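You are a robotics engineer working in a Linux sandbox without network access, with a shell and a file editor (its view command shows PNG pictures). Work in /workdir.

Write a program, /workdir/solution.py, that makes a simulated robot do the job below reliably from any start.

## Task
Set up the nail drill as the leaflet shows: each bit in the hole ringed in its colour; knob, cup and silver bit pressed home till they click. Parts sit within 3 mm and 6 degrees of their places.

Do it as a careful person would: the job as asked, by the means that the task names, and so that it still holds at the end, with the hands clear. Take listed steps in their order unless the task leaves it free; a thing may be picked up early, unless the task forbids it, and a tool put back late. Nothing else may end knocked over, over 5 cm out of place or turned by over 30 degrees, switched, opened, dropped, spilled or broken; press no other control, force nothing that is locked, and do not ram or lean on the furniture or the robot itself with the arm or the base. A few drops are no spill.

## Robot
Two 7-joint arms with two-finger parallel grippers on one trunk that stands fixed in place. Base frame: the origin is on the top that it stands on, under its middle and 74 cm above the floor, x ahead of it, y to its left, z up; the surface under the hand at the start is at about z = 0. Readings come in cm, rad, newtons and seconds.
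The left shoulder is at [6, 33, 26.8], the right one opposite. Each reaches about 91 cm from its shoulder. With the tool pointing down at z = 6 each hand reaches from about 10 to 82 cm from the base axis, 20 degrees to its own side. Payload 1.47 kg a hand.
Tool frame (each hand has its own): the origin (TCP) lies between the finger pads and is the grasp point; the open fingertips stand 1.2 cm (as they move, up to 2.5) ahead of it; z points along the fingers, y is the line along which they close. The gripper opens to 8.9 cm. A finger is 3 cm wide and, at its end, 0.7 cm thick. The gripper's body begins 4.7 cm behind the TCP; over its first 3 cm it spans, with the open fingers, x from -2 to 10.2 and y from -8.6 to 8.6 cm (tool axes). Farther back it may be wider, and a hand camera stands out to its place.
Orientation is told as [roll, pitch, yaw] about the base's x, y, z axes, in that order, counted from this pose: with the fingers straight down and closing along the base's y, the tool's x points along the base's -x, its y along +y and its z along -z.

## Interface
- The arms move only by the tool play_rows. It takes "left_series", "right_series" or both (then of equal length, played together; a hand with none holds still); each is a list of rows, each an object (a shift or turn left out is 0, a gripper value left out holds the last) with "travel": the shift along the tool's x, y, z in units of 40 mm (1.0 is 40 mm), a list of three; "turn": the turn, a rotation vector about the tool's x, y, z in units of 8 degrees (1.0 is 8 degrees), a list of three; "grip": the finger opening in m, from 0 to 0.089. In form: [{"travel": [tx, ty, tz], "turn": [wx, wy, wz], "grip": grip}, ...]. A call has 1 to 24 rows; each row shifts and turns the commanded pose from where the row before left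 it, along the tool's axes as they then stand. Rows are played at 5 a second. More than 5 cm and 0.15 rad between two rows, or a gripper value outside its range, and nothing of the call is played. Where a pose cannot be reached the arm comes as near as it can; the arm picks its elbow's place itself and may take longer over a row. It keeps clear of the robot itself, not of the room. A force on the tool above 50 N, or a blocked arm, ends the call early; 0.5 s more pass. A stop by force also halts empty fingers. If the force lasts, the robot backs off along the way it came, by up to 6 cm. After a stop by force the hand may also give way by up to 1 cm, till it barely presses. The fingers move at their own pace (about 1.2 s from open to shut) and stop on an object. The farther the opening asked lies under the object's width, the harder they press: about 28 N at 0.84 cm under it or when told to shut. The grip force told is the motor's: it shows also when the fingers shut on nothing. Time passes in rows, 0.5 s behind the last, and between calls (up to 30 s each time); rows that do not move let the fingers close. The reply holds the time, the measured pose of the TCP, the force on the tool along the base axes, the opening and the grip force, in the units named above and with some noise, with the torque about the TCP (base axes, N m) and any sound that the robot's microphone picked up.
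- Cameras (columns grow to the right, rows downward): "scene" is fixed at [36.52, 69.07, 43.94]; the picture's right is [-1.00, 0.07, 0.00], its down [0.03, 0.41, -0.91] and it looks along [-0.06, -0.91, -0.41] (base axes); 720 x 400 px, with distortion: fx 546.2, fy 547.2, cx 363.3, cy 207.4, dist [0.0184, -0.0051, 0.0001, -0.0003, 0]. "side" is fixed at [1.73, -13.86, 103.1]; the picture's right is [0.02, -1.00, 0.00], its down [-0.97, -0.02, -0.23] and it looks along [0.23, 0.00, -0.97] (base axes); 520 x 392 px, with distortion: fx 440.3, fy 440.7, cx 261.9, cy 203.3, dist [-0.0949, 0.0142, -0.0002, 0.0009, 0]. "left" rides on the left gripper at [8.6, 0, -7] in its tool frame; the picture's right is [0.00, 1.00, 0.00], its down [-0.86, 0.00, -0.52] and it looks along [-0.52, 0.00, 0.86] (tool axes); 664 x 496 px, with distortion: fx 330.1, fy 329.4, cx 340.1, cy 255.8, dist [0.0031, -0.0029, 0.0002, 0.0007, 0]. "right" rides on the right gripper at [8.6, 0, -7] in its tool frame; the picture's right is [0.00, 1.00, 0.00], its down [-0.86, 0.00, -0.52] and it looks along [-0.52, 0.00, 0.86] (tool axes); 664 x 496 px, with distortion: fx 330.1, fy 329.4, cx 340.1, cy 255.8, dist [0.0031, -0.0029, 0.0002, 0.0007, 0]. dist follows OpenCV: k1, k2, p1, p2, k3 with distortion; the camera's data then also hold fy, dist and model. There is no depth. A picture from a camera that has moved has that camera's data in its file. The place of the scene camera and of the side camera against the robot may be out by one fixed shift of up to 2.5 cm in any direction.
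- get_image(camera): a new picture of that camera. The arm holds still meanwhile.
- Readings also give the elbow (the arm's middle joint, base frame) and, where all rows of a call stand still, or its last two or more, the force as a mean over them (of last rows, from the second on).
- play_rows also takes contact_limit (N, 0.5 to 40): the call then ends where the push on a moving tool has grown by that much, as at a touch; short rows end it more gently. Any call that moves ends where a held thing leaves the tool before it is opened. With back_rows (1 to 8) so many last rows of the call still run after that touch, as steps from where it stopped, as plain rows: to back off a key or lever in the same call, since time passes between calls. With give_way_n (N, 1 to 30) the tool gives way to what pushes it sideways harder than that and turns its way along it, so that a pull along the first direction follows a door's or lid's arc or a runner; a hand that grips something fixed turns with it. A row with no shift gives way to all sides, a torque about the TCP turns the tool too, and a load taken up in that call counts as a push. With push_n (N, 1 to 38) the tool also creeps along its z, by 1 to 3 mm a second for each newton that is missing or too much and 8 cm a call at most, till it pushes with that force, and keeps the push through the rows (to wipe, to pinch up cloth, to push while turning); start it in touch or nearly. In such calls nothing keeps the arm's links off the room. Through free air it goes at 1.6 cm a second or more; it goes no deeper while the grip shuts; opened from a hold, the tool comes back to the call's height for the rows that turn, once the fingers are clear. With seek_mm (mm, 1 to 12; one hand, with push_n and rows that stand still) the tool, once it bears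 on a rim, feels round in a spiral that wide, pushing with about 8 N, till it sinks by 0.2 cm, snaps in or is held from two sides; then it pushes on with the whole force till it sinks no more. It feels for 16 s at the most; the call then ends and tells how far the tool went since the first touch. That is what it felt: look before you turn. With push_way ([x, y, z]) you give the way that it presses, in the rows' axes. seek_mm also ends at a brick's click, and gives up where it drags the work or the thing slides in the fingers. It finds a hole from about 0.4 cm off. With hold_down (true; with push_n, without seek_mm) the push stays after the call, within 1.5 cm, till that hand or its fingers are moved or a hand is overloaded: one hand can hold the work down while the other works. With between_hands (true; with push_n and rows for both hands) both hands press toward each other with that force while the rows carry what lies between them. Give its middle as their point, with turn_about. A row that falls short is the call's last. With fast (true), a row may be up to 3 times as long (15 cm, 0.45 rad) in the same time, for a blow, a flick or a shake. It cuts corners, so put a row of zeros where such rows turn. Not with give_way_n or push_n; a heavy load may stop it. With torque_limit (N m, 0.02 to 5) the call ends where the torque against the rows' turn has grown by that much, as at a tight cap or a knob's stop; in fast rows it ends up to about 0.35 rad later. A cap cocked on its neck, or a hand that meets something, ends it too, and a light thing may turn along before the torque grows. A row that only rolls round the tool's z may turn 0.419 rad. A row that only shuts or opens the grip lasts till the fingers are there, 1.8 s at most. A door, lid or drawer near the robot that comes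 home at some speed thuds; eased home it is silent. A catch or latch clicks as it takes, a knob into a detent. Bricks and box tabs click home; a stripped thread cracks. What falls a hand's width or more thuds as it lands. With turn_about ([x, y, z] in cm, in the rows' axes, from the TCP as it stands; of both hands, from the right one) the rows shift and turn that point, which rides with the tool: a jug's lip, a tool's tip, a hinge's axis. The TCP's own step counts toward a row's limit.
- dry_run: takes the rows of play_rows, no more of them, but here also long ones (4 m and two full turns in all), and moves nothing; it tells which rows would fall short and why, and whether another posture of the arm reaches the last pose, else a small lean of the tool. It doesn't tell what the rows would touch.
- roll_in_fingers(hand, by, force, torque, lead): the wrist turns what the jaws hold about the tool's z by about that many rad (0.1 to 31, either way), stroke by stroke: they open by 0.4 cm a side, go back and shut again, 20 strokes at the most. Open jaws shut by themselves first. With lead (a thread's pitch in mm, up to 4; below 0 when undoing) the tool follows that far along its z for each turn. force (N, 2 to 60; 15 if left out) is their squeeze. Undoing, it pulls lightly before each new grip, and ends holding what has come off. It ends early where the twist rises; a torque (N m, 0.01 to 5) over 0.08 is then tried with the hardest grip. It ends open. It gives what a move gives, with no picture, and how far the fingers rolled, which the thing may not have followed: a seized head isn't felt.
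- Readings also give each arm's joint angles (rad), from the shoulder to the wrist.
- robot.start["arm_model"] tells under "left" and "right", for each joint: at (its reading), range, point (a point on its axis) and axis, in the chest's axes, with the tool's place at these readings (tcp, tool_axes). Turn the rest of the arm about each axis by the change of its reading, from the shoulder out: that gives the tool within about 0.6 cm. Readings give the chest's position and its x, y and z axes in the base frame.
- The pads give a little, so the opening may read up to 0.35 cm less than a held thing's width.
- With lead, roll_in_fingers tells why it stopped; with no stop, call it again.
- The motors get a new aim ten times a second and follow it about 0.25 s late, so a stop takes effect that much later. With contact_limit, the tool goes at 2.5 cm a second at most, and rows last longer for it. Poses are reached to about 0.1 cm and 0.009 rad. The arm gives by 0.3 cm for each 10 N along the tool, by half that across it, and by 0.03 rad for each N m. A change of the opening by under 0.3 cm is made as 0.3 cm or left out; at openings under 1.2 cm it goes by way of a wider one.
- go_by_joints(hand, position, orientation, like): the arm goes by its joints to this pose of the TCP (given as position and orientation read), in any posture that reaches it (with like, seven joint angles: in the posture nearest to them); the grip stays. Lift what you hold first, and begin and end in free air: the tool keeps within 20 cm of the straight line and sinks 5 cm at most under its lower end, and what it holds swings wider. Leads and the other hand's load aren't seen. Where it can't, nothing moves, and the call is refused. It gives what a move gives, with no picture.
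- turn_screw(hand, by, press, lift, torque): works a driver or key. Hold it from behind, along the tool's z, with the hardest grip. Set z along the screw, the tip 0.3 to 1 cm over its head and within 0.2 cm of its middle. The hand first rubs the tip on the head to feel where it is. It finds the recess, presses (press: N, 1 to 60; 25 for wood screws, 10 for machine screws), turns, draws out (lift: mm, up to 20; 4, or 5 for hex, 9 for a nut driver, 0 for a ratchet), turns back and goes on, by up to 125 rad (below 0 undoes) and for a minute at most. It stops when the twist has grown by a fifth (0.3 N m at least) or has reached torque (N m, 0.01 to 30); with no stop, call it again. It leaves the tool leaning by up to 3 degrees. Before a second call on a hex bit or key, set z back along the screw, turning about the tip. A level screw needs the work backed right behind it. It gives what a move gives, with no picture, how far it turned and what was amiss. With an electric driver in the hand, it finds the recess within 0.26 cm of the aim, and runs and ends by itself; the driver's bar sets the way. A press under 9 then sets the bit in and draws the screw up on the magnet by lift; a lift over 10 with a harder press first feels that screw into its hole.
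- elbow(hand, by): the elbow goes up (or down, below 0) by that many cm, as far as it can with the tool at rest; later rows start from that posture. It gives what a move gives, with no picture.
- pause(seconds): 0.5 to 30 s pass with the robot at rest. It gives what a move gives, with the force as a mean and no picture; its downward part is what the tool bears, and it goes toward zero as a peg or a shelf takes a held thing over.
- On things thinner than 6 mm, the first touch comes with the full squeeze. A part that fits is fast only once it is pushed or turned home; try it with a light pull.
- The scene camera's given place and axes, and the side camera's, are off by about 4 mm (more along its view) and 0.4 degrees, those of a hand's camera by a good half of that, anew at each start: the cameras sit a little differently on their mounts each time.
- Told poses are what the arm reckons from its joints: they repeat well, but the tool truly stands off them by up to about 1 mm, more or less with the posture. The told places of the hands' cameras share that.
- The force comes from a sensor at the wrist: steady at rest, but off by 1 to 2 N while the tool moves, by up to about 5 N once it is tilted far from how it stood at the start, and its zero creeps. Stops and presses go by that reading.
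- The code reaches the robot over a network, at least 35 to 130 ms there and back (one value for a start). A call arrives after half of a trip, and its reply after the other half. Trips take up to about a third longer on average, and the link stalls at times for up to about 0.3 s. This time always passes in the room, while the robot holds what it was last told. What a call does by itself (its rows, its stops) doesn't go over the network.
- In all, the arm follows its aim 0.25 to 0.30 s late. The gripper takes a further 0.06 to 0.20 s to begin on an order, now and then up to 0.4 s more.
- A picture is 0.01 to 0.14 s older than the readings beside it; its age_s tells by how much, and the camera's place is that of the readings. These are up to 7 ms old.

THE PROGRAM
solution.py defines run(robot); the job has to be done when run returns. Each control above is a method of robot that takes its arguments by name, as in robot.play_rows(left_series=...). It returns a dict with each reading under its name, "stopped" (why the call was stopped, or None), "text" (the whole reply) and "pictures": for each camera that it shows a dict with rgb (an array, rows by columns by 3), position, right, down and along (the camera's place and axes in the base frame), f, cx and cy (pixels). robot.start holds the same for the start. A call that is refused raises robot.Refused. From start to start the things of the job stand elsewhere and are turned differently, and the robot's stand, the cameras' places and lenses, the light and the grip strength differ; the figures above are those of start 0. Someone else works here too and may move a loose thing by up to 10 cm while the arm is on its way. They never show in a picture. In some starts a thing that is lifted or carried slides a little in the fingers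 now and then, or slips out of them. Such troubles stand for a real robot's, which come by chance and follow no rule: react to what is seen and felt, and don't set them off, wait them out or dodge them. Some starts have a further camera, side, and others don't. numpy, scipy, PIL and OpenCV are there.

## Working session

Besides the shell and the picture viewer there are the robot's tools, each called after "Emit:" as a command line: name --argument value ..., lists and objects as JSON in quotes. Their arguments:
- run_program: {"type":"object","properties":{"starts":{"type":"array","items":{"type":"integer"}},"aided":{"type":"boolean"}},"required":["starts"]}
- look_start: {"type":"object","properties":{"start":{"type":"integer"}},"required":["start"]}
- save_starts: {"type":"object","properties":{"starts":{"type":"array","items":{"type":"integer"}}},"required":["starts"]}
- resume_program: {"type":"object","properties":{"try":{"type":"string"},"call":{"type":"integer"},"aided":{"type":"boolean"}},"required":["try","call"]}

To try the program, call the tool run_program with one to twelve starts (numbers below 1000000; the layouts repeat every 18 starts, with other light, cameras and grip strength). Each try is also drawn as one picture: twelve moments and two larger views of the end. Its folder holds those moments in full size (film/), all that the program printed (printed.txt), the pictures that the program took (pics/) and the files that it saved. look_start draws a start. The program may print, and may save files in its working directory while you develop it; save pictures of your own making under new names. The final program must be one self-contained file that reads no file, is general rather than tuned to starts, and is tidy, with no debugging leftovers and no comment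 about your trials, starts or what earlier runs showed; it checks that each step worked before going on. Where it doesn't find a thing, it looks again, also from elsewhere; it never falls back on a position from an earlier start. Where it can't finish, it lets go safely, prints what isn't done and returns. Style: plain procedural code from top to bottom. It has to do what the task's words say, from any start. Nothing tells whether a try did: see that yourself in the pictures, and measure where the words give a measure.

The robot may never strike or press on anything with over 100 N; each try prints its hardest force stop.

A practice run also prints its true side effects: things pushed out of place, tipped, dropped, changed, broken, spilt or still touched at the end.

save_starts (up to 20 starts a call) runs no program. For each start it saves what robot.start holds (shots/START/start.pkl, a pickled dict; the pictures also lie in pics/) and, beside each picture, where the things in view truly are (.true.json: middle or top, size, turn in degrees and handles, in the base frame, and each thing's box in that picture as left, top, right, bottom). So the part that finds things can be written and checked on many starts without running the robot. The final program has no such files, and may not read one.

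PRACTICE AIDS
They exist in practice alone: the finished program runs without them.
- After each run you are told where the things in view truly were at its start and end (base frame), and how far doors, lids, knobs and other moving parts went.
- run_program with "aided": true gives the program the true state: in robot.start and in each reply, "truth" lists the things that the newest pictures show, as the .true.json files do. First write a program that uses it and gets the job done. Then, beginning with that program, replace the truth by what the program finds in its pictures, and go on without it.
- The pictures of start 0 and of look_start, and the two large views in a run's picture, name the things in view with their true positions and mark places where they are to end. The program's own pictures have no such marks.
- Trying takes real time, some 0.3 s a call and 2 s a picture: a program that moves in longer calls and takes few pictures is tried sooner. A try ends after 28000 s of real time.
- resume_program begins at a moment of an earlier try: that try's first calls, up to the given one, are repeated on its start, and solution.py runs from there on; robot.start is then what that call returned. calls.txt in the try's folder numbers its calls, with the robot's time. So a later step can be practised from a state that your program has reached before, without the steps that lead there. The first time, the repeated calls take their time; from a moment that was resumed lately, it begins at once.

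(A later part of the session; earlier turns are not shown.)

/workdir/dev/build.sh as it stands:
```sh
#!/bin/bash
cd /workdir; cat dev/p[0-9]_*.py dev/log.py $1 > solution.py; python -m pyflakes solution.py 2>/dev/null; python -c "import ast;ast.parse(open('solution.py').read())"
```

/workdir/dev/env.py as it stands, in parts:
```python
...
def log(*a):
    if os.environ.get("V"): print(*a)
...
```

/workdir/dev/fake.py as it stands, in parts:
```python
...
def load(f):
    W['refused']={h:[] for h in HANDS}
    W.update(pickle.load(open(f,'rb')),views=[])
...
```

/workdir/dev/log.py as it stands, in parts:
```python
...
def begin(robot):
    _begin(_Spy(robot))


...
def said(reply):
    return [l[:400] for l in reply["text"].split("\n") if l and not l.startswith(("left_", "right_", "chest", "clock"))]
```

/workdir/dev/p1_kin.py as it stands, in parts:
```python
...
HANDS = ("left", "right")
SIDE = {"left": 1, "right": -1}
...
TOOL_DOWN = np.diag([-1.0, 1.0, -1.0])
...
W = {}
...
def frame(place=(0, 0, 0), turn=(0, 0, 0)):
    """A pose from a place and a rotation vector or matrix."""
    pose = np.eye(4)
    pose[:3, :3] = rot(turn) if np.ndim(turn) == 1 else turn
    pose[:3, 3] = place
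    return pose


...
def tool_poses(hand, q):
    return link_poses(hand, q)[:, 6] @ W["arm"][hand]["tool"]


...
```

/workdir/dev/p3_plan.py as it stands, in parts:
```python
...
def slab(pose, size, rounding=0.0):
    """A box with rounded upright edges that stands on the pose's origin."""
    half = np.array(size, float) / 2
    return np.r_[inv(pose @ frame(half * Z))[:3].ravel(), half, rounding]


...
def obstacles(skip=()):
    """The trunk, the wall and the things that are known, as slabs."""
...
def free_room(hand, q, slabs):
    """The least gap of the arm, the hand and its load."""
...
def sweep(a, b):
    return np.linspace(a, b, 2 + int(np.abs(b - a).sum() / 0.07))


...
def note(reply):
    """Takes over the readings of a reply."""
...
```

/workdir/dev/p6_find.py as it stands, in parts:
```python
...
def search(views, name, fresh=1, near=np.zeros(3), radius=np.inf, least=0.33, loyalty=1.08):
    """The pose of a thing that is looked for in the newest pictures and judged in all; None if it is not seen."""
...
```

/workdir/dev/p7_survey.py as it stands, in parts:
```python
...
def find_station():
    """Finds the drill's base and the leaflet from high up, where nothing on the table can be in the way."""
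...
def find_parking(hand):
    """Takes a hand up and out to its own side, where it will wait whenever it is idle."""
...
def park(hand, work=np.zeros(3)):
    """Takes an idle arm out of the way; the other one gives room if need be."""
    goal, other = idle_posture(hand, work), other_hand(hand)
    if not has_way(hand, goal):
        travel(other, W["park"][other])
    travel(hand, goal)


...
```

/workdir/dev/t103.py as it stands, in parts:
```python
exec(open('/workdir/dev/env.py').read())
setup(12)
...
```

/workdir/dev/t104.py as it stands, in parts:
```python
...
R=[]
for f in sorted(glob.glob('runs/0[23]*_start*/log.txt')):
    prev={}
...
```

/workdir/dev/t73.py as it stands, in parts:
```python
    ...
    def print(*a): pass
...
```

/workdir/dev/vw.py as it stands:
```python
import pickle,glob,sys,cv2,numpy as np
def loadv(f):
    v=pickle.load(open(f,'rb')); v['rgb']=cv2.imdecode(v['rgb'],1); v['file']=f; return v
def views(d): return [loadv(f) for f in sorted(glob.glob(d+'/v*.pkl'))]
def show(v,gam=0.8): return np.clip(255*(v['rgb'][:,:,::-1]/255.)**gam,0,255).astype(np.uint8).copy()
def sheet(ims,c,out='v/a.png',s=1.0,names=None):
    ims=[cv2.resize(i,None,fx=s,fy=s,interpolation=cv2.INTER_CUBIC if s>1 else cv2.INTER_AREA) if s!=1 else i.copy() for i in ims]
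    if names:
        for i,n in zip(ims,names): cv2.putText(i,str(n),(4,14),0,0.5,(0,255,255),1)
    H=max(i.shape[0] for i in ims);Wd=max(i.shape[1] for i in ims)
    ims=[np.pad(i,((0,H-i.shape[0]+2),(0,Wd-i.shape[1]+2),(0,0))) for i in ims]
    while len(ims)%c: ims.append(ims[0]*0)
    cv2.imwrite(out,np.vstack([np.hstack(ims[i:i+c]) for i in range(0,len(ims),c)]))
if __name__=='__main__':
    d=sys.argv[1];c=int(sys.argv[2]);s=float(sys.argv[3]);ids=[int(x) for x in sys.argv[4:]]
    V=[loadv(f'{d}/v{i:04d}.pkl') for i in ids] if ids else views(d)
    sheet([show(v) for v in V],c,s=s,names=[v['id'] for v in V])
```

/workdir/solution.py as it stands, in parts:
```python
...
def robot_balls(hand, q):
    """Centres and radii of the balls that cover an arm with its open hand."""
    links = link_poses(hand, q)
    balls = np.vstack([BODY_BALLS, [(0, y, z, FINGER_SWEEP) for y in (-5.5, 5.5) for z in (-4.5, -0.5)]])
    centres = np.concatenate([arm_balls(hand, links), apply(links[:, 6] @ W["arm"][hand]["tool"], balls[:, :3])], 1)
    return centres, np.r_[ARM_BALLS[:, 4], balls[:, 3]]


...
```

```bash
cd /workdir; cat > dev/t105.py <<'E'
exec(open('/workdir/dev/env.py').read())
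import re
R=[]
for f in sorted(glob.glob('runs/0[23]*_start*/log.txt')):
    if int(f[5:8])<23: continue
    prev={}; L=open(f).read().split('\n')
    for i,l in enumerate(L):
        m=re.search(r'\[ *(\d+) .*go_b (\w) 0 +(\[.*?\]) F.* g ([\d.]+) +dq([\d.]+) q\[(.*?)\]',l)
        if m:
            h={'l':'left','r':'right'}[m[2]]
            q=np.array(m[6].replace('-',' -').split(),float)
            if 'STOP' not in l and h in prev:
                t=tool_poses(h,q)[0]; p=np.array(eval(m[3]))
                R.append((float(m[5]),p[0],p[1]*SIDE[h],p[2],t[2,2],t[0,2],np.abs(q-prev[h]).max(),float(m[4])>10,tool_poses(h,prev[h])[0,2,2],tool_poses(h,prev[h])[0,2,3],int(f.split('start')[1][:-8])%18==12 and h=='left'))
            prev[h]=q
R=np.array(R,float); bad=R[:,0]>0.35
print(len(R),bad.sum(),'held',(bad&(R[:,7]>0)).sum(),'lay12 left',(R[:,10]>0).sum(),(bad&(R[:,10]>0)).sum())
for j,n,b in ((1,'x',np.arange(-30,80,10)),(2,'y',np.arange(-30,90,10)),(3,'z',np.arange(0,100,8)),(4,'toolz',np.arange(-1.01,1.2,0.2)),(5,'toolx',np.arange(-1.01,1.2,0.25)),(8,'prev toolz',np.arange(-1.01,1.2,0.2))):
    print(n,' '.join(f'{a:.1f}:{bad[(R[:,j]>=a)&(R[:,j]<c)].sum()}/{((R[:,j]>=a)&(R[:,j]<c)).sum()}' for a,c in zip(b,b[1:])))
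for tz in (0.3,0,-0.2,-0.4):
  for z in (45,55,99):
    k=(R[:,4]<tz)&(R[:,3]<z); print(tz,z,bad[k].sum(),k.sum(),'| out',bad[~k].sum(),(~k).sum())
k=(R[:,4]<-0.2)&bad
print(R[k].round(2))
E
python dev/t105.py
```

```text
8816 169 held 2 lay12 left 374 6
x -30.0:4/24 -20.0:15/101 -10.0:25/123 0.0:22/258 10.0:25/616 20.0:23/2605 30.0:40/2371 40.0:8/1735 50.0:4/745 60.0:1/188
y -30.0:0/275 -20.0:2/629 -10.0:3/946 0.0:13/1087 10.0:44/1340 20.0:39/1281 30.0:27/862 40.0:17/1024 50.0:4/1015 60.0:18/191 70.0:2/62
z 0.0:0/533 8.0:1/2408 16.0:12/2404 24.0:6/933 32.0:9/1791 40.0:23/227 48.0:50/257 56.0:27/101 64.0:17/74 72.0:10/28 80.0:6/26 88.0:7/22
toolz -1.0:27/5916 -0.8:22/1103 -0.6:17/620 -0.4:22/597 -0.2:23/339 -0.0:21/117 0.2:13/50 0.4:7/32 0.6:11/27 0.8:6/14 1.0:0/1
toolx -1.0:11/140 -0.8:13/527 -0.5:18/752 -0.3:30/3032 -0.0:18/2347 0.2:17/973 0.5:30/674 0.7:31/358
prev toolz -1.0:78/5892 -0.8:32/1110 -0.6:12/625 -0.4:8/604 -0.2:14/344 -0.0:7/117 0.2:6/50 0.4:4/32 0.6:6/27 0.8:2/14 1.0:0/1
0.3 45 39 8225 | out 130 591
0.3 55 91 8515 | out 78 301
0.3 99 138 8720 | out 31 96
0 45 34 8184 | out 135 632
0 55 83 8455 | out 86 361
0 99 114 8582 | out 55 234
-0.2 45 30 7929 | out 139 887
-0.2 55 71 8170 | out 98 646
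-0.2 99 90 8259 | out 79 557
-0.4 45 29 7448 | out 140 1368
-0.4 55 59 7637 | out 110 1179
-0.4 99 66 7682 | out 103 1134
[[  1.17  11.55  49.92  58.84  -0.74   0.6    1.5    0.    -1.    36.28   0.  ]
 [  0.61  -9.63  52.27  47.09  -0.31   0.92   1.5    0.    -0.62  49.07   0.  ]
 [  0.82 -10.32  45.4   56.75  -0.35   0.86   0.5    0.    -0.31  46.48   0.  ]
 [  0.41  11.86  39.8   33.35  -0.64   0.44   1.1    0.    -0.1   38.6    0.  ]
 [  0.93   0.61  44.15  50.09  -0.52   0.85   1.     0.    -0.64  32.97   0.  ]
 [  1.99   6.94  36.49  56.91  -0.44   0.88   1.6    0.    -0.85  28.72   0.  ]
 [  0.4   32.54  60.8   53.48  -1.    -0.04   2.4    0.    -0.09  10.66   0.  ]
 [  0.56  32.4   60.9   53.48  -1.    -0.04   0.9    0.    -1.    38.51   0.  ]
 [  0.82  32.51  60.76  53.53  -1.    -0.04   0.8    0.    -1.    34.3    0.  ]
 [  0.81  32.61  60.73  53.47  -1.    -0.04   0.     0.    -1.    53.47   0.  ]
 [  0.81  32.61  60.73  53.47  -1.    -0.04   0.     0.    -1.    53.47   0.  ]
 [  0.81  32.61  60.73  53.47  -1.    -0.04   0.     0.    -1.    53.47   0.  ]
 [  0.81  32.61  60.73  53.47  -1.    -0.04   0.     0.    -1.    53.47   0.  ]
 [  0.81  32.61  60.73  53.47  -1.    -0.04   0.     0.    -1.    53.47   0.  ]
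 [  0.81  32.61  60.73  53.47  -1.    -0.04   0.     0.    -1.    53.47   0.  ]
 [  0.81  32.61  60.73  53.47  -1.    -0.04   0.     0.    -1.    53.47   0.  ]
 [  0.81  32.61  60.73  53.47  -1.    -0.04   0.     0.    -1.    53.47   0.  ]
 [  0.81  32.61  60.73  53.47  -1.    -0.04   0.     0.    -1.    53.47   0.  ]
 [  0.81  32.61  60.73  53.47  -1.    -0.04   0.     0.    -1.    53.47   0.  ]
 [  0.81  32.61  60.73  53.47  -1.    -0.04   0.     0.    -1.    53.47   0.  ]
 [  0.41  32.61  60.72  53.45  -1.    -0.04   1.     0.    -0.83  33.19   0.  ]
 [  0.55  32.08  61.26  53.52  -1.    -0.04   2.2    0.    -0.94  20.1    0.  ]
 [  0.64  26.56  25.19  19.52  -0.62   0.48   1.6    0.    -0.82  20.97   0.  ]
 [  0.37  53.51  20.9   19.16  -0.69   0.73   0.8    0.    -0.62  18.66   0.  ]
 [  0.66  26.61  25.19  19.54  -0.62   0.48   1.6    0.    -0.82  20.97   0.  ]
 [  0.37  53.25  20.92  19.22  -0.69   0.73   0.8    0.    -0.62  18.66   0.  ]
 [  0.59  48.3   44.44  22.03  -1.    -0.06   0.8    0.    -0.98  23.76   0.  ]
 [  2.39   9.88  17.24  59.17  -0.27   0.31   3.     0.    -1.    36.06   0.  ]
 [  2.73 -12.95  21.67  50.17  -0.52  -0.61   3.     0.    -0.97  23.25   0.  ]
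 [  0.36  48.54   9.54  25.76  -0.46   0.84   1.6    0.    -0.94  15.25   1.  ]
 [  0.87   9.46  16.05  36.98  -0.65   0.53   1.1    0.    -0.4   14.23   0.  ]
 [  0.37  15.72  28.87  14.73  -0.85  -0.51   0.8    0.    -0.87  14.51   0.  ]
 [  2.46  -4.47  15.53  55.94  -0.37   0.12   3.     0.    -0.87  36.87   0.  ]
 [  2.76  17.73  23.99  58.28  -0.47   0.77   3.2    0.    -1.    36.06   0.  ]
 [  0.65  13.36  18.87  47.16  -0.92   0.37   2.3    0.    -1.    36.06   0.  ]
 [  2.55  -1.6   37.15  51.26  -0.63  -0.38   2.9    0.    -0.92  45.46   0.  ]
 [  3.16  -0.6   21.96  39.95  -0.86   0.07   2.8    0.    -0.97  23.23   0.  ]
 [  3.74  26.36  27.88  46.92  -0.46   0.86   3.8    0.    -1.    21.13   0.  ]
 [  1.82 -13.86  19.31  45.57  -0.29  -0.73   2.2    0.    -0.97  28.96   0.  ]
 [  2.64 -13.42  19.78  42.01  -0.75  -0.39   2.7    0.    -0.96  20.07   0.  ]
 [  2.89  24.24  18.84  55.29  -0.39   0.78   2.9    0.    -1.    36.06   0.  ]
 [  3.08 -10.26  22.81  48.01  -0.71   0.3    2.6    0.    -0.96  50.78   0.  ]
 [  2.8   -6.86  26.7   42.86  -0.5   -0.38   2.7    0.    -0.94  35.18   0.  ]
 [  1.27   0.73  36.54  40.53  -0.85   0.16   1.5    0.    -0.96  23.17   0.  ]
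 [  3.19  -4.66  18.98  60.51  -0.33  -0.15   3.3    0.     0.01  32.89   0.  ]
 [  0.37   8.46  14.37  42.47  -0.29   0.85   1.1    0.    -0.66  39.82   0.  ]
 [  0.54   1.14  12.66  47.84  -0.25   0.76   1.1    0.    -0.15  40.33   0.  ]
 [  0.59  -9.87  29.08  43.19  -0.83   0.55   1.6    0.    -0.89  49.58   0.  ]
 [  0.59  -9.92  29.15  43.19  -0.83   0.55   1.2    0.    -0.04  25.89   0.  ]
 [  2.4   12.14  33.27  60.5   -0.56   0.82   1.8    0.    -0.94  53.23   0.  ]
 [  3.04  -5.25  19.13  48.5   -0.76  -0.04   3.3    0.    -0.99  33.38   0.  ]
 [  0.53  24.83  42.96  29.36  -0.87  -0.18   1.6    0.    -1.    36.06   0.  ]
 [  0.53  24.81  42.98  29.36  -0.87  -0.18   1.2    0.    -0.98  37.93   0.  ]
 [  2.93  23.49  11.36  58.86  -0.51   0.29   2.8    0.    -0.93  16.88   0.  ]
 [  3.59 -18.16  39.35  32.91  -0.77  -0.61   3.7    0.    -0.77  23.34   0.  ]
 [  2.89   0.04  14.41  44.52  -0.75  -0.22   2.6    0.    -0.95  36.02   0.  ]
 [  0.6   -6.83  29.97  56.04  -0.2   -0.79   0.6    0.    -0.54  50.38   0.  ]
 [  2.78  -7.58  39.32  52.67  -0.53  -0.84   2.7    0.    -0.99  35.77   0.  ]
 [  2.42  13.35   1.01  54.62  -0.31   0.37   1.7    0.    -0.71  19.51   0.  ]
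 [  0.36  31.31  15.42  19.17  -0.79  -0.45   0.7    0.    -0.69  20.51   1.  ]
 [  1.29  16.05  54.37  54.33  -0.24   0.8    2.2    0.    -0.83  47.08   0.  ]
 [  1.22  10.18  28.39  47.39  -0.5    0.77   1.7    0.    -0.74  35.33   0.  ]
 [  2.11 -10.41  17.56  41.54  -0.44  -0.67   2.5    0.    -0.93  31.84   0.  ]
 [  0.36  38.53  16.77  21.35  -0.71  -0.43   0.9    1.    -0.84   7.2    0.  ]
 [  1.25   6.34  32.28  36.79  -0.95   0.27   1.4    0.    -0.97  42.58   0.  ]
 [  2.16  12.28   6.96  41.19  -0.47   0.58   2.1    0.    -0.86  22.38   0.  ]
 [  2.59  58.92  42.93  52.53  -0.26   0.84   2.4    0.    -0.98  16.72   0.  ]
 [  2.21  -6.46  18.79  52.2   -0.23  -0.56   2.5    0.    -0.86  35.76   0.  ]
 [  2.88  24.19  19.41  49.26  -0.82   0.56   3.1    0.    -1.    36.06   0.  ]
 [  0.57  -3.33  19.83  39.83  -0.73   0.54   0.5    0.    -0.89  17.14   0.  ]
 [  2.81   2.96  16.15  58.02  -0.52   0.05   2.9    0.    -0.8   50.53   0.  ]
 [  2.94 -11.1   28.05  50.17  -0.76  -0.54   3.     0.    -0.94  40.06   0.  ]
 [  3.17  19.99  13.33  43.4   -0.5   -0.62   3.3    0.    -1.    36.06   0.  ]
 [  2.82   0.78  10.99  47.9   -0.77  -0.16   2.9    0.    -0.76  38.51   0.  ]
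 [  2.31  18.49   9.83  47.47  -0.62   0.17   2.3    0.    -0.8   40.5    0.  ]
 [  2.5    9.77  11.28  43.53  -0.75   0.18   2.9    0.    -1.    36.06   0.  ]
 [  2.68 -14.32  18.61  39.91  -0.74  -0.24   2.9    0.    -0.94  39.98   0.  ]
 [  2.04  -2.51   8.8   50.74  -0.28  -0.46   2.3    0.    -0.8   43.52   0.  ]
 [  2.27  -6.84  15.54  55.25  -0.36  -0.55   2.2    0.    -0.93  23.23   0.  ]
 [  0.77  64.11  48.22  29.69  -0.55   0.6    1.6    0.    -0.64  24.48   0.  ]
 [  3.16  16.26  39.69  49.59  -0.79   0.52   3.4    0.    -1.    36.06   0.  ]
 [  2.24  39.87  20.92  55.01  -0.39   0.81   2.6    0.    -1.    36.06   0.  ]
 [  1.75  37.99  40.41  54.71  -0.3    0.95   2.9    0.    -1.    36.06   0.  ]
 [  2.18  15.37   5.59  57.61  -0.2    0.36   2.     0.    -0.65  49.88   0.  ]
 [  0.56  27.79  35.13  55.25  -0.6   -0.34   1.1    0.    -1.    40.68   1.  ]
 [  0.44  32.97  32.86  61.28  -0.33  -0.59   1.1    0.    -1.    40.68   1.  ]
 [  2.3   39.94  20.66  54.68  -0.35   0.86   2.5    0.    -1.    36.06   0.  ]
 [  2.27  39.56  38.37  55.56  -0.33   0.89   2.8    0.    -1.    36.06   0.  ]
 [  2.3   40.39  20.49  54.67  -0.39   0.82   2.5    0.    -1.    36.06   0.  ]
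 [  2.33  39.8   38.36  55.43  -0.34   0.89   2.9    0.    -1.    36.06   0.  ]]
```

```bash
cd /workdir; cat > dev/x9.py <<'E'
def run(robot):
    begin(robot)
    find_station()
    for hand in HANDS:
        find_parking(hand)
    W["walls"] = W["walls"] + [slab(frame((45, 0, 0)), (70, 300, 12))]
    dice, out = np.random.default_rng(int(abs(W["q"]["left"][0]) * 1e6 + abs(W["at"]["base"][1, 3]) * 1e4)), []
    for hand in HANDS:
        slabs = obstacles()
        for n in range(75):
            for _ in range(60):
                centre = W["park"][hand] + np.array([dice.uniform(0, 2.2), 0.3, 0, 0.2, 0, -0.5, 0]) if dice.random() < 0.5 else W["q"][hand]
                aims = centre + dice.normal(0, dice.choice([0.5, 0.7, 0.9, 1.2]), (20, 7)) * (dice.random((20, 7)) < 0.6)
                aims = np.clip(aims, *(W["arm"][hand]["range"] + [[0.15], [-0.15]]))
                aims = aims[(free_room(hand, aims, slabs) > 3) & (aims[:, 3] > 0.6)]
                goal = None
                for aim in aims:
                    q = sweep(W["q"][hand], aim)
                    places = tool_poses(hand, q)[:, :3, 3]
                    stray = np.linalg.norm(places - np.linspace(places[0], places[-1], len(q)), axis=1).max()
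                    if stray < 15 and places[:, 2].min() > min(places[0, 2], places[-1, 2]) - 3 and places[-1, 2] < 70 and places[-1, 0] > -15:
                        room = free_room(hand, q, slabs)
                        if room.min() > min(2.5, room[0] - 0.1):
                            goal = aim
                            break
                if goal is not None:
                    break
            else:
                break
            tool, before = tool_poses(hand, goal)[0], W["q"][hand]
            angles = Rotation.from_matrix(tool[:3, :3] @ TOOL_DOWN).as_euler("xyz")
            try:
                clock = W.get("clock", 0)
                reply = note(W["robot"].go_by_joints(hand=hand, position=tool[:3, 3].tolist(), orientation=angles.tolist(), like=goal.tolist()))
                out.append((hand, before, goal, W["q"][hand], reply["stopped"], said(reply)))
            except robot.Refused as e:
                out.append((hand, before, goal, None, str(e), None))
            _pickle.dump(out, open("moves.pkl", "wb"))
        try:
            park(hand)
        except Trouble:
            pass
E
dev/build.sh dev/x9.py
```

```text
(no output)
```

Emit:
run_program --starts '[1,2,4,5,7,8]' --aided true

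```text
start 1: the program ran to its end; ended at 392 s after 178 calls; force stops 0; side effects: none; picture: runs/041_start1/film.png
truly, at the start (base frame, cm): bit block middle [4.5, -18.0, 1.7], turned 136.0 degrees; green bullet bit middle [34.9, 3.1, 3.0], turned 91.0 degrees; yellow barrel bit middle [34.7, 12.7, 2.8], turned 91.0 degrees; pink cone bit middle [35.0, -3.3, 2.8], turned 91.0 degrees; white flame bit middle [34.9, -0.1, 2.8], turned 91.0 degrees; red drum bit middle [24.8, 7.4, 0.6], turned 15.0 degrees; wire brush middle [35.0, -6.4, 3.7], turned 91.0 degrees; orange sanding sleeve middle [36.4, -52.9, 1.0], turned 13.0 degrees; orange sanding sleeve middle [28.8, -44.5, 1.0], turned 81.0 degrees; purple sanding sleeve middle [33.1, -51.4, 1.0], turned 111.0 degrees; purple sanding sleeve middle [28.5, -60.3, 1.0], turned -76.0 degrees; clear hood middle [46.8, 6.2, 2.8], turned 91.0 degrees; drill handpiece middle [40.5, -46.9, 1.8], turned -1.0 degrees; speed knob middle [18.5, -48.6, 0.9], turned 57.0 degrees; charging cup middle [47.5, -41.0, 1.8], turned 150.0 degrees; silver carbide bit middle [34.8, 6.3, 2.7], turned 91.0 degrees
truly, at the end (base frame, cm): bit block middle [4.5, -18.0, 1.7], turned 136.0 degrees; green bullet bit middle [34.9, 3.1, 3.0], turned 91.0 degrees; yellow barrel bit middle [34.7, 12.7, 2.8], turned 91.0 degrees; pink cone bit middle [35.0, -3.3, 2.8], turned 91.0 degrees; blue ball bit middle [29.6, -2.9, 0.4], turned 23.0 degrees; white flame bit middle [34.9, -0.1, 2.8], turned 91.0 degrees; red drum bit middle [24.8, 7.4, 0.6], turned 15.0 degrees; wire brush middle [35.0, -6.4, 3.7], turned 91.0 degrees; orange sanding sleeve middle [36.4, -52.9, 1.0], turned 13.0 degrees; orange sanding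 sleeve middle [28.8, -44.5, 1.0], turned 81.0 degrees; purple sanding sleeve middle [33.1, -51.4, 1.0], turned 111.0 degrees; purple sanding sleeve middle [28.5, -60.3, 1.0], turned -76.0 degrees; clear hood middle [46.8, 6.2, 2.8], turned 91.0 degrees; drill handpiece middle [40.5, -46.9, 1.8], turned -1.0 degrees; speed knob middle [18.5, -48.6, 0.9], turned 57.0 degrees; charging cup middle [47.5, -41.0, 1.8], turned 150.0 degrees

start 2: the program ran to its end; ended at 395 s after 183 calls; force stops 0; side effects: none; picture: runs/041_start2/film.png
truly, at the start (base frame, cm): bit block middle [13.7, 63.5, 1.7], turned 97.0 degrees; green bullet bit middle [33.2, 51.6, 3.0], turned 87.0 degrees; yellow barrel bit middle [33.7, 61.2, 2.8], turned 87.0 degrees; pink cone bit middle [32.8, 45.2, 2.8], turned 87.0 degrees; blue ball bit middle [14.7, 39.8, 0.4], turned 3.0 degrees; white flame bit middle [33.0, 48.4, 2.8], turned 87.0 degrees; red drum bit middle [20.6, 58.3, 0.6], turned -49.0 degrees; wire brush middle [32.6, 42.1, 3.7], turned 87.0 degrees; orange sanding sleeve middle [25.8, 5.6, 1.0], turned -92.0 degrees; purple sanding sleeve middle [45.1, 19.9, 1.0], turned 99.0 degrees; clear hood middle [42.7, 58.6, 2.8], turned 74.0 degrees; drill handpiece middle [41.8, -0.9, 1.8], turned 8.0 degrees; speed knob middle [49.6, 20.2, 0.9], turned 28.0 degrees; charging cup middle [18.7, 27.5, 1.8], turned 26.0 degrees; silver carbide bit middle [33.4, 54.8, 2.7], turned 87.0 degrees; handpiece rest middle [41.6, 0.5, 0.7], turned -82.0 degrees
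truly, at the end (base frame, cm): bit block middle [13.7, 63.5, 1.7], turned 97.0 degrees; green bullet bit middle [33.2, 51.6, 3.0], turned 87.0 degrees; yellow barrel bit middle [33.7, 61.2, 2.8], turned 87.0 degrees; pink cone bit middle [32.8, 45.2, 2.8], turned 87.0 degrees; blue ball bit middle [14.7, 39.8, 0.4], turned 3.0 degrees; white flame bit middle [33.0, 48.4, 2.8], turned 87.0 degrees; red drum bit middle [20.6, 58.3, 0.6], turned -49.0 degrees; wire brush middle [32.6, 42.1, 3.7], turned 87.0 degrees; orange sanding sleeve middle [25.8, 5.6, 1.0], turned -92.0 degrees; purple sanding sleeve middle [31.2, 6.8, 1.0], turned 74.0 degrees; purple sanding sleeve middle [45.1, 19.9, 1.0], turned 99.0 degrees; clear hood middle [42.7, 58.6, 2.8], turned 74.0 degrees; drill handpiece middle [41.8, -0.9, 1.8], turned 8.0 degrees; speed knob middle [49.6, 20.2, 0.9], turned 28.0 degrees; charging cup middle [18.7, 27.5, 1.8], turned 26.0 degrees; silver carbide bit middle [33.4, 54.8, 2.7], turned 87.0 degrees

start 4: the program ran to its end; ended at 405 s after 184 calls; force stops 0; side effects: none; picture: runs/041_start4/film.png
truly, at the start (base frame, cm): bit block middle [18.0, 13.1, 1.7], turned -90.0 degrees; green bullet bit middle [34.5, 13.3, 3.0], turned 90.0 degrees; yellow barrel bit middle [34.5, 22.9, 2.8], turned 90.0 degrees; pink cone bit middle [34.5, 6.9, 2.8], turned 90.0 degrees; blue ball bit middle [10.6, -10.9, 0.4], turned 88.0 degrees; white flame bit middle [34.5, 10.1, 2.8], turned 90.0 degrees; red drum bit middle [28.9, 25.6, 0.6], turned 100.0 degrees; wire brush middle [34.5, 3.8, 3.7], turned 90.0 degrees; orange sanding sleeve middle [22.4, -50.9, 1.0], turned 59.0 degrees; orange sanding sleeve middle [15.2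, -19.4, 1.0], turned 12.0 degrees; purple sanding sleeve middle [43.8, -31.1, 1.0], turned -147.0 degrees; purple sanding sleeve middle [17.8, -12.5, 1.0], turned 12.0 degrees; clear hood middle [48.1, 19.1, 2.8], turned -160.0 degrees; drill handpiece middle [38.0, -42.6, 1.8], turned 26.0 degrees; speed knob middle [40.1, 6.4, 0.9], turned -81.0 degrees; charging cup middle [43.4, -19.0, 1.8], turned -90.0 degrees
truly, at the end (base frame, cm): bit block middle [18.0, 13.1, 1.7], turned -90.0 degrees; green bullet bit middle [34.5, 13.3, 3.0], turned 90.0 degrees; yellow barrel bit middle [34.5, 22.9, 2.8], turned 90.0 degrees; pink cone bit middle [34.5, 6.9, 2.8], turned 90.0 degrees; blue ball bit middle [10.6, -10.9, 0.4], turned 88.0 degrees; white flame bit middle [34.5, 10.1, 2.8], turned 90.0 degrees; red drum bit middle [28.9, 25.6, 0.6], turned 100.0 degrees; wire brush middle [34.5, 3.8, 3.7], turned 90.0 degrees; orange sanding sleeve middle [22.4, -50.9, 1.0], turned 59.0 degrees; orange sanding sleeve middle [15.2, -19.4, 1.0], turned 12.0 degrees; purple sanding sleeve middle [43.8, -31.1, 1.0], turned -147.0 degrees; purple sanding sleeve middle [17.8, -12.5, 1.0], turned 12.0 degrees; clear hood middle [48.1, 19.1, 2.8], turned -160.0 degrees; drill handpiece middle [38.0, -42.6, 1.8], turned 26.0 degrees; speed knob middle [40.1, 6.4, 0.9], turned -81.0 degrees; charging cup middle [43.4, -19.0, 1.8], turned -90.0 degrees

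start 5: the program ran to its end; ended at 377 s after 180 calls; force stops 0; side effects: none; picture: runs/041_start5/film.png
truly, at the start (base frame, cm): bit block middle [7.2, 19.2, 1.7], turned -53.0 degrees; green bullet bit middle [35.2, 32.2, 3.0], turned 97.0 degrees; yellow barrel bit middle [34.1, 41.7, 2.8], turned 97.0 degrees; pink cone bit middle [36.0, 25.9, 2.8], turned 97.0 degrees; blue ball bit middle [34.5, 47.9, 0.4], turned -55.0 degrees; white flame bit middle [35.6, 29.0, 2.8], turned 97.0 degrees; red drum bit middle [45.5, 4.7, 0.6], turned -8.0 degrees; wire brush middle [36.3, 22.8, 3.7], turned 97.0 degrees; orange sanding sleeve middle [17.3, -37.2, 1.0], turned 114.0 degrees; orange sanding sleeve middle [25.0, -20.3, 1.0], turned 117.0 degrees; purple sanding sleeve middle [4.2, -24.2, 1.0], turned 170.0 degrees; purple sanding sleeve middle [28.7, -19.5, 1.0], turned 25.0 degrees; clear hood middle [51.6, 27.1, 2.8], turned -9.0 degrees; drill handpiece middle [36.9, -21.2, 1.8], turned 30.0 degrees; speed knob middle [26.4, -32.1, 0.9], turned -163.0 degrees; charging cup middle [16.5, 3.1, 1.8], turned 29.0 degrees
truly, at the end (base frame, cm): bit block middle [7.2, 19.2, 1.7], turned -53.0 degrees; green bullet bit middle [35.2, 32.2, 3.0], turned 97.0 degrees; yellow barrel bit middle [34.1, 41.7, 2.8], turned 97.0 degrees; pink cone bit middle [36.0, 25.9, 2.8], turned 97.0 degrees; blue ball bit middle [34.5, 47.9, 0.4], turned -55.0 degrees; white flame bit middle [35.6, 29.0, 2.8], turned 97.0 degrees; red drum bit middle [45.5, 4.7, 0.6], turned -8.0 degrees; wire brush middle [36.3, 22.8, 3.7], turned 97.0 degrees; orange sanding sleeve middle [17.3, -37.2, 1.0], turned 114.0 degrees; orange sanding sleeve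 middle [25.0, -20.3, 1.0], turned 117.0 degrees; purple sanding sleeve middle [4.2, -24.2, 1.0], turned 170.0 degrees; purple sanding sleeve middle [28.7, -19.5, 1.0], turned 25.0 degrees; clear hood middle [51.6, 27.1, 2.8], turned -9.0 degrees; drill handpiece middle [36.9, -21.2, 1.8], turned 30.0 degrees; speed knob middle [26.4, -32.1, 0.9], turned -163.0 degrees; charging cup middle [16.5, 3.1, 1.8], turned 29.0 degrees

start 7: the program ran to its end; ended at 383 s after 181 calls; force stops 0; side effects: none; picture: runs/041_start7/film.png
truly, at the start (base frame, cm): bit block middle [13.3, 10.7, 1.7], turned -37.0 degrees; green bullet bit middle [34.6, 20.6, 3.0], turned 87.0 degrees; yellow barrel bit middle [35.0, 30.2, 2.8], turned 87.0 degrees; pink cone bit middle [34.2, 14.2, 2.8], turned 87.0 degrees; blue ball bit middle [44.5, 7.8, 0.4], turned -93.0 degrees; white flame bit middle [34.4, 17.4, 2.8], turned 87.0 degrees; red drum bit middle [21.8, 24.0, 0.6], turned -3.0 degrees; wire brush middle [34.1, 11.1, 3.7], turned 87.0 degrees; orange sanding sleeve middle [46.5, -8.3, 1.0], turned 86.0 degrees; orange sanding sleeve middle [17.2, -10.7, 1.0], turned 168.0 degrees; purple sanding sleeve middle [33.2, -26.8, 1.0], turned 6.0 degrees; purple sanding sleeve middle [27.3, -26.2, 1.0], turned -31.0 degrees; clear hood middle [48.4, 29.9, 2.8], turned 40.0 degrees; drill handpiece middle [44.8, -23.1, 1.8], turned -2.0 degrees; speed knob middle [42.0, -12.4, 0.9], turned 77.0 degrees; charging cup middle [39.7, -35.1, 1.8], turned 146.0 degrees
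truly, at the end (base frame, cm): bit block middle [13.3, 10.7, 1.7], turned -37.0 degrees; green bullet bit middle [34.6, 20.6, 3.0], turned 87.0 degrees; yellow barrel bit middle [35.0, 30.2, 2.8], turned 87.0 degrees; pink cone bit middle [34.2, 14.2, 2.8], turned 87.0 degrees; blue ball bit middle [44.5, 7.8, 0.4], turned -93.0 degrees; white flame bit middle [34.4, 17.4, 2.8], turned 87.0 degrees; red drum bit middle [21.8, 24.0, 0.6], turned -3.0 degrees; wire brush middle [34.1, 11.1, 3.7], turned 87.0 degrees; orange sanding sleeve middle [46.5, -8.3, 1.0], turned 86.0 degrees; orange sanding sleeve middle [17.2, -10.7, 1.0], turned 168.0 degrees; purple sanding sleeve middle [33.2, -26.8, 1.0], turned 6.0 degrees; purple sanding sleeve middle [27.3, -26.2, 1.0], turned -31.0 degrees; clear hood middle [48.4, 29.9, 2.8], turned 40.0 degrees; drill handpiece middle [44.8, -23.1, 1.8], turned -2.0 degrees; speed knob middle [42.0, -12.4, 0.9], turned 77.0 degrees; charging cup middle [39.7, -35.1, 1.8], turned 146.0 degrees

start 8: the program ran to its end; ended at 393 s after 184 calls; force stops 0; side effects: none; picture: runs/041_start8/film.png
truly, at the start (base frame, cm): bit block middle [9.2, -14.3, 1.7], turned -101.0 degrees; green bullet bit middle [35.5, 14.6, 3.0], turned 94.0 degrees; yellow barrel bit middle [34.9, 24.2, 2.8], turned 94.0 degrees; pink cone bit middle [35.9, 8.3, 2.8], turned 94.0 degrees; blue ball bit middle [25.5, 18.4, 0.4], turned -125.0 degrees; white flame bit middle [35.7, 11.5, 2.8], turned 94.0 degrees; red drum bit middle [25.9, 3.1, 0.6], turned 33.0 degrees; wire brush middle [36.1, 5.2, 3.7], turned 94.0 degrees; orange sanding sleeve middle [42.0, -0.2, 1.0], turned -64.0 degrees; orange sanding sleeve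 middle [24.5, -34.7, 1.0], turned 153.0 degrees; purple sanding sleeve middle [14.9, -28.6, 1.0], turned 72.0 degrees; purple sanding sleeve middle [26.8, -42.2, 1.0], turned 109.0 degrees; clear hood middle [48.6, 16.8, 2.8], turned 122.0 degrees; drill handpiece middle [46.2, -41.3, 1.8], turned -7.0 degrees; speed knob middle [45.8, -22.9, 0.9], turned 72.0 degrees; charging cup middle [43.6, -8.6, 1.8], turned 59.0 degrees
truly, at the end (base frame, cm): bit block middle [9.2, -14.3, 1.7], turned -101.0 degrees; green bullet bit middle [35.5, 14.6, 3.0], turned 94.0 degrees; yellow barrel bit middle [34.9, 24.2, 2.8], turned 94.0 degrees; pink cone bit middle [35.9, 8.3, 2.8], turned 94.0 degrees; blue ball bit middle [25.5, 18.4, 0.4], turned -125.0 degrees; white flame bit middle [35.7, 11.5, 2.8], turned 94.0 degrees; red drum bit middle [25.9, 3.1, 0.6], turned 33.0 degrees; wire brush middle [36.1, 5.2, 3.7], turned 94.0 degrees; orange sanding sleeve middle [42.0, -0.2, 1.0], turned -64.0 degrees; orange sanding sleeve middle [24.5, -34.7, 1.0], turned 153.0 degrees; purple sanding sleeve middle [14.9, -28.6, 1.0], turned 72.0 degrees; purple sanding sleeve middle [26.8, -42.2, 1.0], turned 109.0 degrees; clear hood middle [48.6, 16.8, 2.8], turned 122.0 degrees; drill handpiece middle [46.2, -41.3, 1.8], turned -7.0 degrees; speed knob middle [45.8, -22.9, 0.9], turned 72.0 degrees; charging cup middle [43.6, -8.6, 1.8], turned 59.0 degrees
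```

```bash
cd /workdir; cp bak/final1.py solution.py; cat > dev/t106.py <<'E'
exec(open('/workdir/dev/env.py').read())
M=[m for f in sorted(glob.glob('runs/041_*/moves.pkl')) for m in pickle.load(open(f,'rb'))]
print(len(M),sum(m[3] is None for m in M))
np.set_printoptions(precision=2)
D=[(np.abs(m[3]-m[2]).max(),m) for m in M if m[3] is not None]
d=np.array([x[0] for x in D]); print([(t,int((d>t).sum())) for t in (0.05,0.1,0.15,0.2,0.3,0.5,1,2)])
for x,m in sorted(D,key=lambda x:-x[0])[:110:2]:
    c,r=robot_balls(m[0],m[2]); t=tool_poses(m[0],m[2])[0]
    print(f'{x:.2f}',m[0][0],'like',m[2],'got',m[3],'elbow',c[0,10].round(0),'tool',t[:3,3].round(0))
print([ (m[4],m[5]) for m in M if m[3] is not None and (m[4] or len(m[5])>0)][:5])
E
python dev/t106.py
```

```text
900 66
[(0.05, 224), (0.1, 120), (0.15, 97), (0.2, 86), (0.3, 79), (0.5, 66), (1, 53), (2, 36)]
4.89 r like [ 0.35 -1.87  0.41  2.12  1.92 -1.49  1.8 ] got [-0.83 -1.64 -0.81  1.98 -2.97 -0.87  0.53] elbow [-22. -41.  23.] tool [-13. -51.  57.]
4.27 l like [ 1.09 -1.7  -0.14  2.21 -1.9   1.54  2.9 ] got [-0.49 -0.73 -0.51  1.7  -2.82 -0.55 -1.37] elbow [-7. 60. 28.] tool [22. 66. 70.]
3.95 l like [-0.59 -1.23 -0.07  2.33  0.83  2.5  -2.83] got [ 0.93 -0.94 -0.24  2.2  -2.66 -1.44  1.11] elbow [-16.  19.  41.] tool [ 9. 18. 45.]
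3.58 r like [ 0.26 -0.81 -1.39  1.66 -2.42 -1.34  2.9 ] got [-0.95 -0.5  -0.75  2.12  1.16  1.78 -0.48] elbow [-13. -43.  48.] tool [ 19. -64.  54.]
3.40 r like [ 0.39 -1.3   0.01  2.75  1.16  0.81  2.26] got [ 0.61 -0.84 -0.41  2.44 -2.12 -0.8  -1.14] elbow [-19. -43.  40.] tool [ 29. -11.  49.]
3.33 l like [ 0.64 -1.25  0.12  2.53 -1.12  1.19 -1.45] got [ 0.42 -0.77  0.38  2.19  2.09 -1.14  1.89] elbow [-15.  48.  41.] tool [33. 30. 57.]
3.22 l like [-0.54 -1.78 -1.63  2.91 -1.24 -0.71  2.9 ] got [-1.3  -1.16 -1.    2.94  1.98  1.13  0.71] elbow [-21.  23.  20.] tool [-2. 65. 48.]
3.02 r like [ 0.03 -1.63  0.01  2.46 -0.17  1.49  2.48] got [ 0.72 -1.06  0.11  2.14  2.55 -1.54  0.02] elbow [-24. -34.  30.] tool [ 20. -36.  48.]
2.86 r like [ 1.08 -1.19  0.05  2.33 -0.76  1.19  0.21] got [ 1.54 -0.66  0.03  1.91  2.1  -1.46 -2.6 ] elbow [ -6. -55.  43.] tool [ 28. -17.  58.]
2.80 l like [-0.02 -1.29 -0.02  2.46  0.46  1.19 -0.81] got [-0.55 -0.76  0.02  2.05 -2.33 -1.38  1.87] elbow [-21.  33.  40.] tool [30. 25. 51.]
2.72 r like [-0.72 -0.5   1.34  2.45  0.31 -0.68 -1.97] got [ 1.22 -0.34 -0.47  2.28 -2.41  0.6   0.11] elbow [ -0. -21.  53.] tool [51.  0. 45.]
2.62 l like [-0.14 -1.28 -0.02  2.46 -0.01  1.19 -0.97] got [-0.84 -0.78  0.09  2.   -2.63 -1.27  1.59] elbow [-20.  29.  40.] tool [30. 37. 48.]
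2.55 l like [-0.25  0.08 -0.69  2.13 -0.01 -0.18 -0.81] got [ 2.3  -0.09 -3.08  2.05  0.92 -0.21 -1.7 ] elbow [11. 38. 56.] tool [45. 85. 38.]
2.53 r like [ 1.16 -1.26  0.01  2.46  0.01  1.19 -0.83] got [ 0.26 -0.81  0.18  2.02 -2.51 -1.34  1.6 ] elbow [ -5. -57.  41.] tool [ 16. -10.  48.]
2.46 l like [ 0.39 -1.51  0.02  2.74  0.04  1.18  2.31] got [ 1.43 -0.99 -0.14  2.38  2.44 -1.28  0.14] elbow [-21.  44.  34.] tool [27. 23. 39.]
2.45 r like [-0.54 -0.34  0.14  1.94 -0.04  0.33 -0.74] got [-2.52 -0.61  1.1   1.19 -1.79 -1.13  1.71] elbow [  2. -30.  56.] tool [ 57. -54.  62.]
2.25 r like [ 1.27 -1.21  0.01  2.29 -0.9   1.19 -0.83] got [-0.14 -0.89  0.15  1.77 -2.62 -1.06  1.18] elbow [ -2. -57.  42.] tool [ 27. -17.  62.]
2.11 l like [ 0.9  -1.71  0.09  2.67  0.04  1.7   0.07] got [ 3.01 -1.54  0.03  2.52 -0.54  2.39  1.81] elbow [-13.  56.  28.] tool [12. 23. 36.]
1.99 l like [ 1.35 -1.87  0.01  2.46  0.09  1.19  0.39] got [-0.64 -1.18 -0.53  2.27  1.21  2.49 -0.79] elbow [-1. 62. 23.] tool [ 6. 24. 59.]
1.92 r like [ 0.08 -1.87 -0.41  2.72  0.01  0.28 -1.39] got [-1.22 -0.69 -0.49  2.35 -1.45 -1.64  0.49] elbow [-23. -37.  23.] tool [ 18. -47.  66.]
1.58 l like [-0.07 -1.87 -0.56  2.72  1.77 -0.61  0.22] got [-1.54 -1.09 -0.3   2.88  1.64  0.98  0.87] elbow [-23.  34.  22.] tool [14. 66. 45.]
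1.55 r like [ 0.09 -1.87  0.02  1.74  0.49  1.93 -0.76] got [ 1.64 -0.6   1.16  1.68 -0.81  2.26  0.76] elbow [-23. -35.  23.] tool [-14. -22.  57.]
1.49 l like [-0.02 -0.5  -0.07  2.17 -0.95 -0.29 -2.09] got [ 0.24 -0.46 -0.2   1.83 -2.44 -0.16 -0.64] elbow [-4. 33. 55.] tool [54. 27. 66.]
1.40 r like [ 1.14 -1.87 -0.02  2.45 -0.48  2.96 -0.8 ] got [-0.26 -1.69 -0.33  2.69 -0.84  2.   -2.14] elbow [ -6. -60.  23.] tool [  2. -54.  31.]
1.20 l like [ 0.51 -1.87 -0.66  2.46 -0.34  1.19 -0.83] got [-0.69 -0.93 -0.57  2.39  0.87  1.6  -1.94] elbow [-18.  50.  22.] tool [26. 48. 49.]
1.18 r like [ 1.05 -1.87  0.18  1.94 -0.28  1.83 -0.66] got [ 2.23 -0.98  0.98  1.76 -0.84  2.64  0.47] elbow [-10. -58.  23.] tool [  2. -43.  58.]
1.03 l like [ 0.64 -1.83 -0.1   2.46 -0.24  1.83  0.13] got [-0.39 -1.59 -0.3   2.46  0.2   1.81 -0.72] elbow [-17.  51.  24.] tool [15. 36. 42.]
0.94 r like [-0.46 -1.43 -0.57  2.91  1.05  1.07  2.  ] got [-1.4  -1.07 -0.13  2.86  1.44  1.93  1.75] elbow [-21. -23.  35.] tool [ 31. -40.  46.]
0.88 l like [ 0.09 -1.58 -0.02  2.39 -0.49  2.14  0.21] got [-0.79 -1.54 -0.1   2.46 -0.24  1.83 -0.5 ] elbow [-23.  36.  32.] tool [ 7. 45. 40.]
0.81 l like [-0.52 -0.98 -0.52  2.46  1.83  2.21 -0.85] got [-1.33 -0.79 -0.07  2.54  2.48  2.72 -0.45] elbow [-14.  24.  47.] tool [14. 33. 70.]
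0.73 r like [ 1.18 -0.89 -0.63  2.53 -0.11 -0.71 -0.99] got [ 0.6  -0.62 -0.47  2.46 -0.56 -0.85 -0.25] elbow [  1. -53.  49.] tool [ 45. -23.  68.]
0.63 r like [ 0.29 -1.01 -0.66  2.46  0.01 -0.29  2.32] got [ 0.39 -1.06 -0.56  2.41  0.64 -0.32  1.7 ] elbow [-15. -42.  46.] tool [ 39. -60.  65.]
0.61 r like [-0.23 -1.52 -0.77  2.02 -2.64 -0.81 -1.97] got [-0.58 -1.12 -1.02  2.12 -2.03 -1.15 -2.49] elbow [-23. -30.  32.] tool [  5. -54.  64.]
0.48 l like [-0.48 -0.5  -0.87  1.87  0.01  0.52  2.06] got [-0.96 -0.33 -0.55  1.85  0.48  0.58  1.74] elbow [-6. 31. 54.] tool [ 9. 89. 58.]
0.46 l like [ 0.61 -1.43  0.18  2.46  0.18  1.47 -0.83] got [ 1.07 -1.36  0.12  2.46 -0.13  1.46 -0.47] elbow [-18.  48.  36.] tool [16. 16. 45.]
0.41 r like [ 1.5  -1.44 -0.74  2.45  1.34 -0.79 -0.8 ] got [ 1.14 -1.14 -0.76  2.52  1.28 -0.38 -0.51] elbow [  7. -62.  34.] tool [ 53. -36.  45.]
0.40 l like [ 0.03 -0.75 -0.79  1.6  -0.94  2.96 -0.3 ] got [-0.37 -0.55 -0.7   1.68 -0.95  2.71 -0.63] elbow [-11.  37.  51.] tool [-10.  52.  52.]
0.39 r like [-0.63 -1.87 -1.42  2.56 -0.57  1.19  2.9 ] got [-0.7  -1.49 -1.41  2.59 -0.21  1.04  2.58] elbow [-20. -21.  19.] tool [  6. -66.  26.]
0.34 l like [-0.08 -1.87  0.71  2.91  0.65  1.45  1.45] got [ 0.26 -1.62  0.61  2.94  0.32  1.25  1.77] elbow [-23.  27.  22.] tool [25. 21. 26.]
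0.31 r like [-2.07  0.02  0.89  1.47 -2.04 -1.51  1.78] got [-1.77  0.01  0.58  1.49 -2.02 -1.51  1.77] elbow [  8. -38.  56.] tool [ 39. -56.  55.]
0.29 r like [ 1.5  -1.54 -0.6   1.94  1.93 -1.45 -1.8 ] got [ 1.25 -1.32 -0.8   1.9   2.23 -1.17 -2.  ] elbow [  7. -62.  32.] tool [ 43. -52.  41.]
0.27 l like [ 0.2  -0.97 -0.78  1.75 -0.29  1.85 -0.81] got [-0.07 -0.77 -0.78  1.77 -0.09  1.79 -1.03] elbow [-15.  41.  46.] tool [19. 62. 48.]
0.23 r like [-2.3   0.03  0.63  1.19 -1.78 -1.51  1.78] got [-2.07  0.02  0.4   1.19 -1.77 -1.51  1.78] elbow [  5. -39.  56.] tool [ 27. -67.  69.]
0.19 r like [-2.12  0.03  0.08  1.19 -1.79 -1.51  1.43] got [-2.3   0.03  0.27  1.19 -1.79 -1.5   1.43] elbow [  3. -38.  56.] tool [ 14. -72.  68.]
0.19 l like [ 0.69 -1.05 -0.63  1.75  0.15  2.22 -0.99] got [ 0.51 -0.93 -0.64  1.74  0.21  2.25 -1.17] elbow [-10.  50.  45.] tool [18. 40. 52.]
0.18 l like [ 1.53 -0.5   1.15  2.02  2.9  -1.51 -2.9 ] got [ 1.71 -0.36  1.11  2.03  2.81 -1.55 -2.74] elbow [ 1. 45. 53.] tool [-13.  20.  36.]
0.16 r like [-0.37  0.07 -0.02  1.74 -2.71  0.32  1.14] got [-0.21  0.07 -0.18  1.74 -2.73  0.31  1.17] elbow [ 13. -36.  56.] tool [ 69. -59.  49.]
0.16 r like [ 1.87 -1.63 -0.48  1.9   2.61 -1.51 -1.64] got [ 1.74 -1.54 -0.6   1.88  2.73 -1.45 -1.8 ] elbow [ 17. -61.  30.] tool [ 31. -34.  45.]
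0.15 r like [-1.14  0.14 -0.03  1.43 -2.9  -1.51  2.07] got [-1.01  0.14 -0.18  1.43 -2.88 -1.52  2.05] elbow [ 10. -41.  55.] tool [ 26. -65.  38.]
0.14 l like [-0.76 -0.92 -0.79  2.15 -2.6  -0.8   0.12] got [-0.85 -0.85 -0.8   2.17 -2.46 -0.86 -0.02] elbow [-12.  21.  47.] tool [12. 64. 51.]
0.14 r like [ 0.9  -0.21 -2.16  1.88 -1.9  -0.15  2.9 ] got [ 0.77 -0.24 -2.02  1.92 -1.81 -0.12  2.79] elbow [  4. -43.  55.] tool [ 33. -90.  37.]
0.14 r like [ 1.07 -0.49 -1.51  2.27 -2.9   0.02  1.55] got [ 1.07 -0.52 -1.53  2.28 -2.8   0.03  1.41] elbow [  4. -47.  53.] tool [ 54. -50.  22.]
0.14 r like [ 0.04 -0.38 -1.4   1.8   2.9  -0.63 -2.9 ] got [ 0.07 -0.44 -1.37  1.81  2.77 -0.65 -2.79] elbow [ -4. -39.  54.] tool [  9. -84.  34.]
0.13 l like [ 1.67  0.13 -2.38  2.04 -1.37  1.71 -0.25] got [ 1.54  0.15 -2.26  2.04 -1.35  1.69 -0.26] elbow [10. 33. 56.] tool [20. 76. 47.]
0.13 r like [ 2.57 -0.76  1.19  1.22 -0.62  2.91  2.68] got [ 2.53 -0.83  1.13  1.25 -0.65  2.87  2.55] elbow [ 19. -47.  49.] tool [  8. -50.  58.]
[]
```

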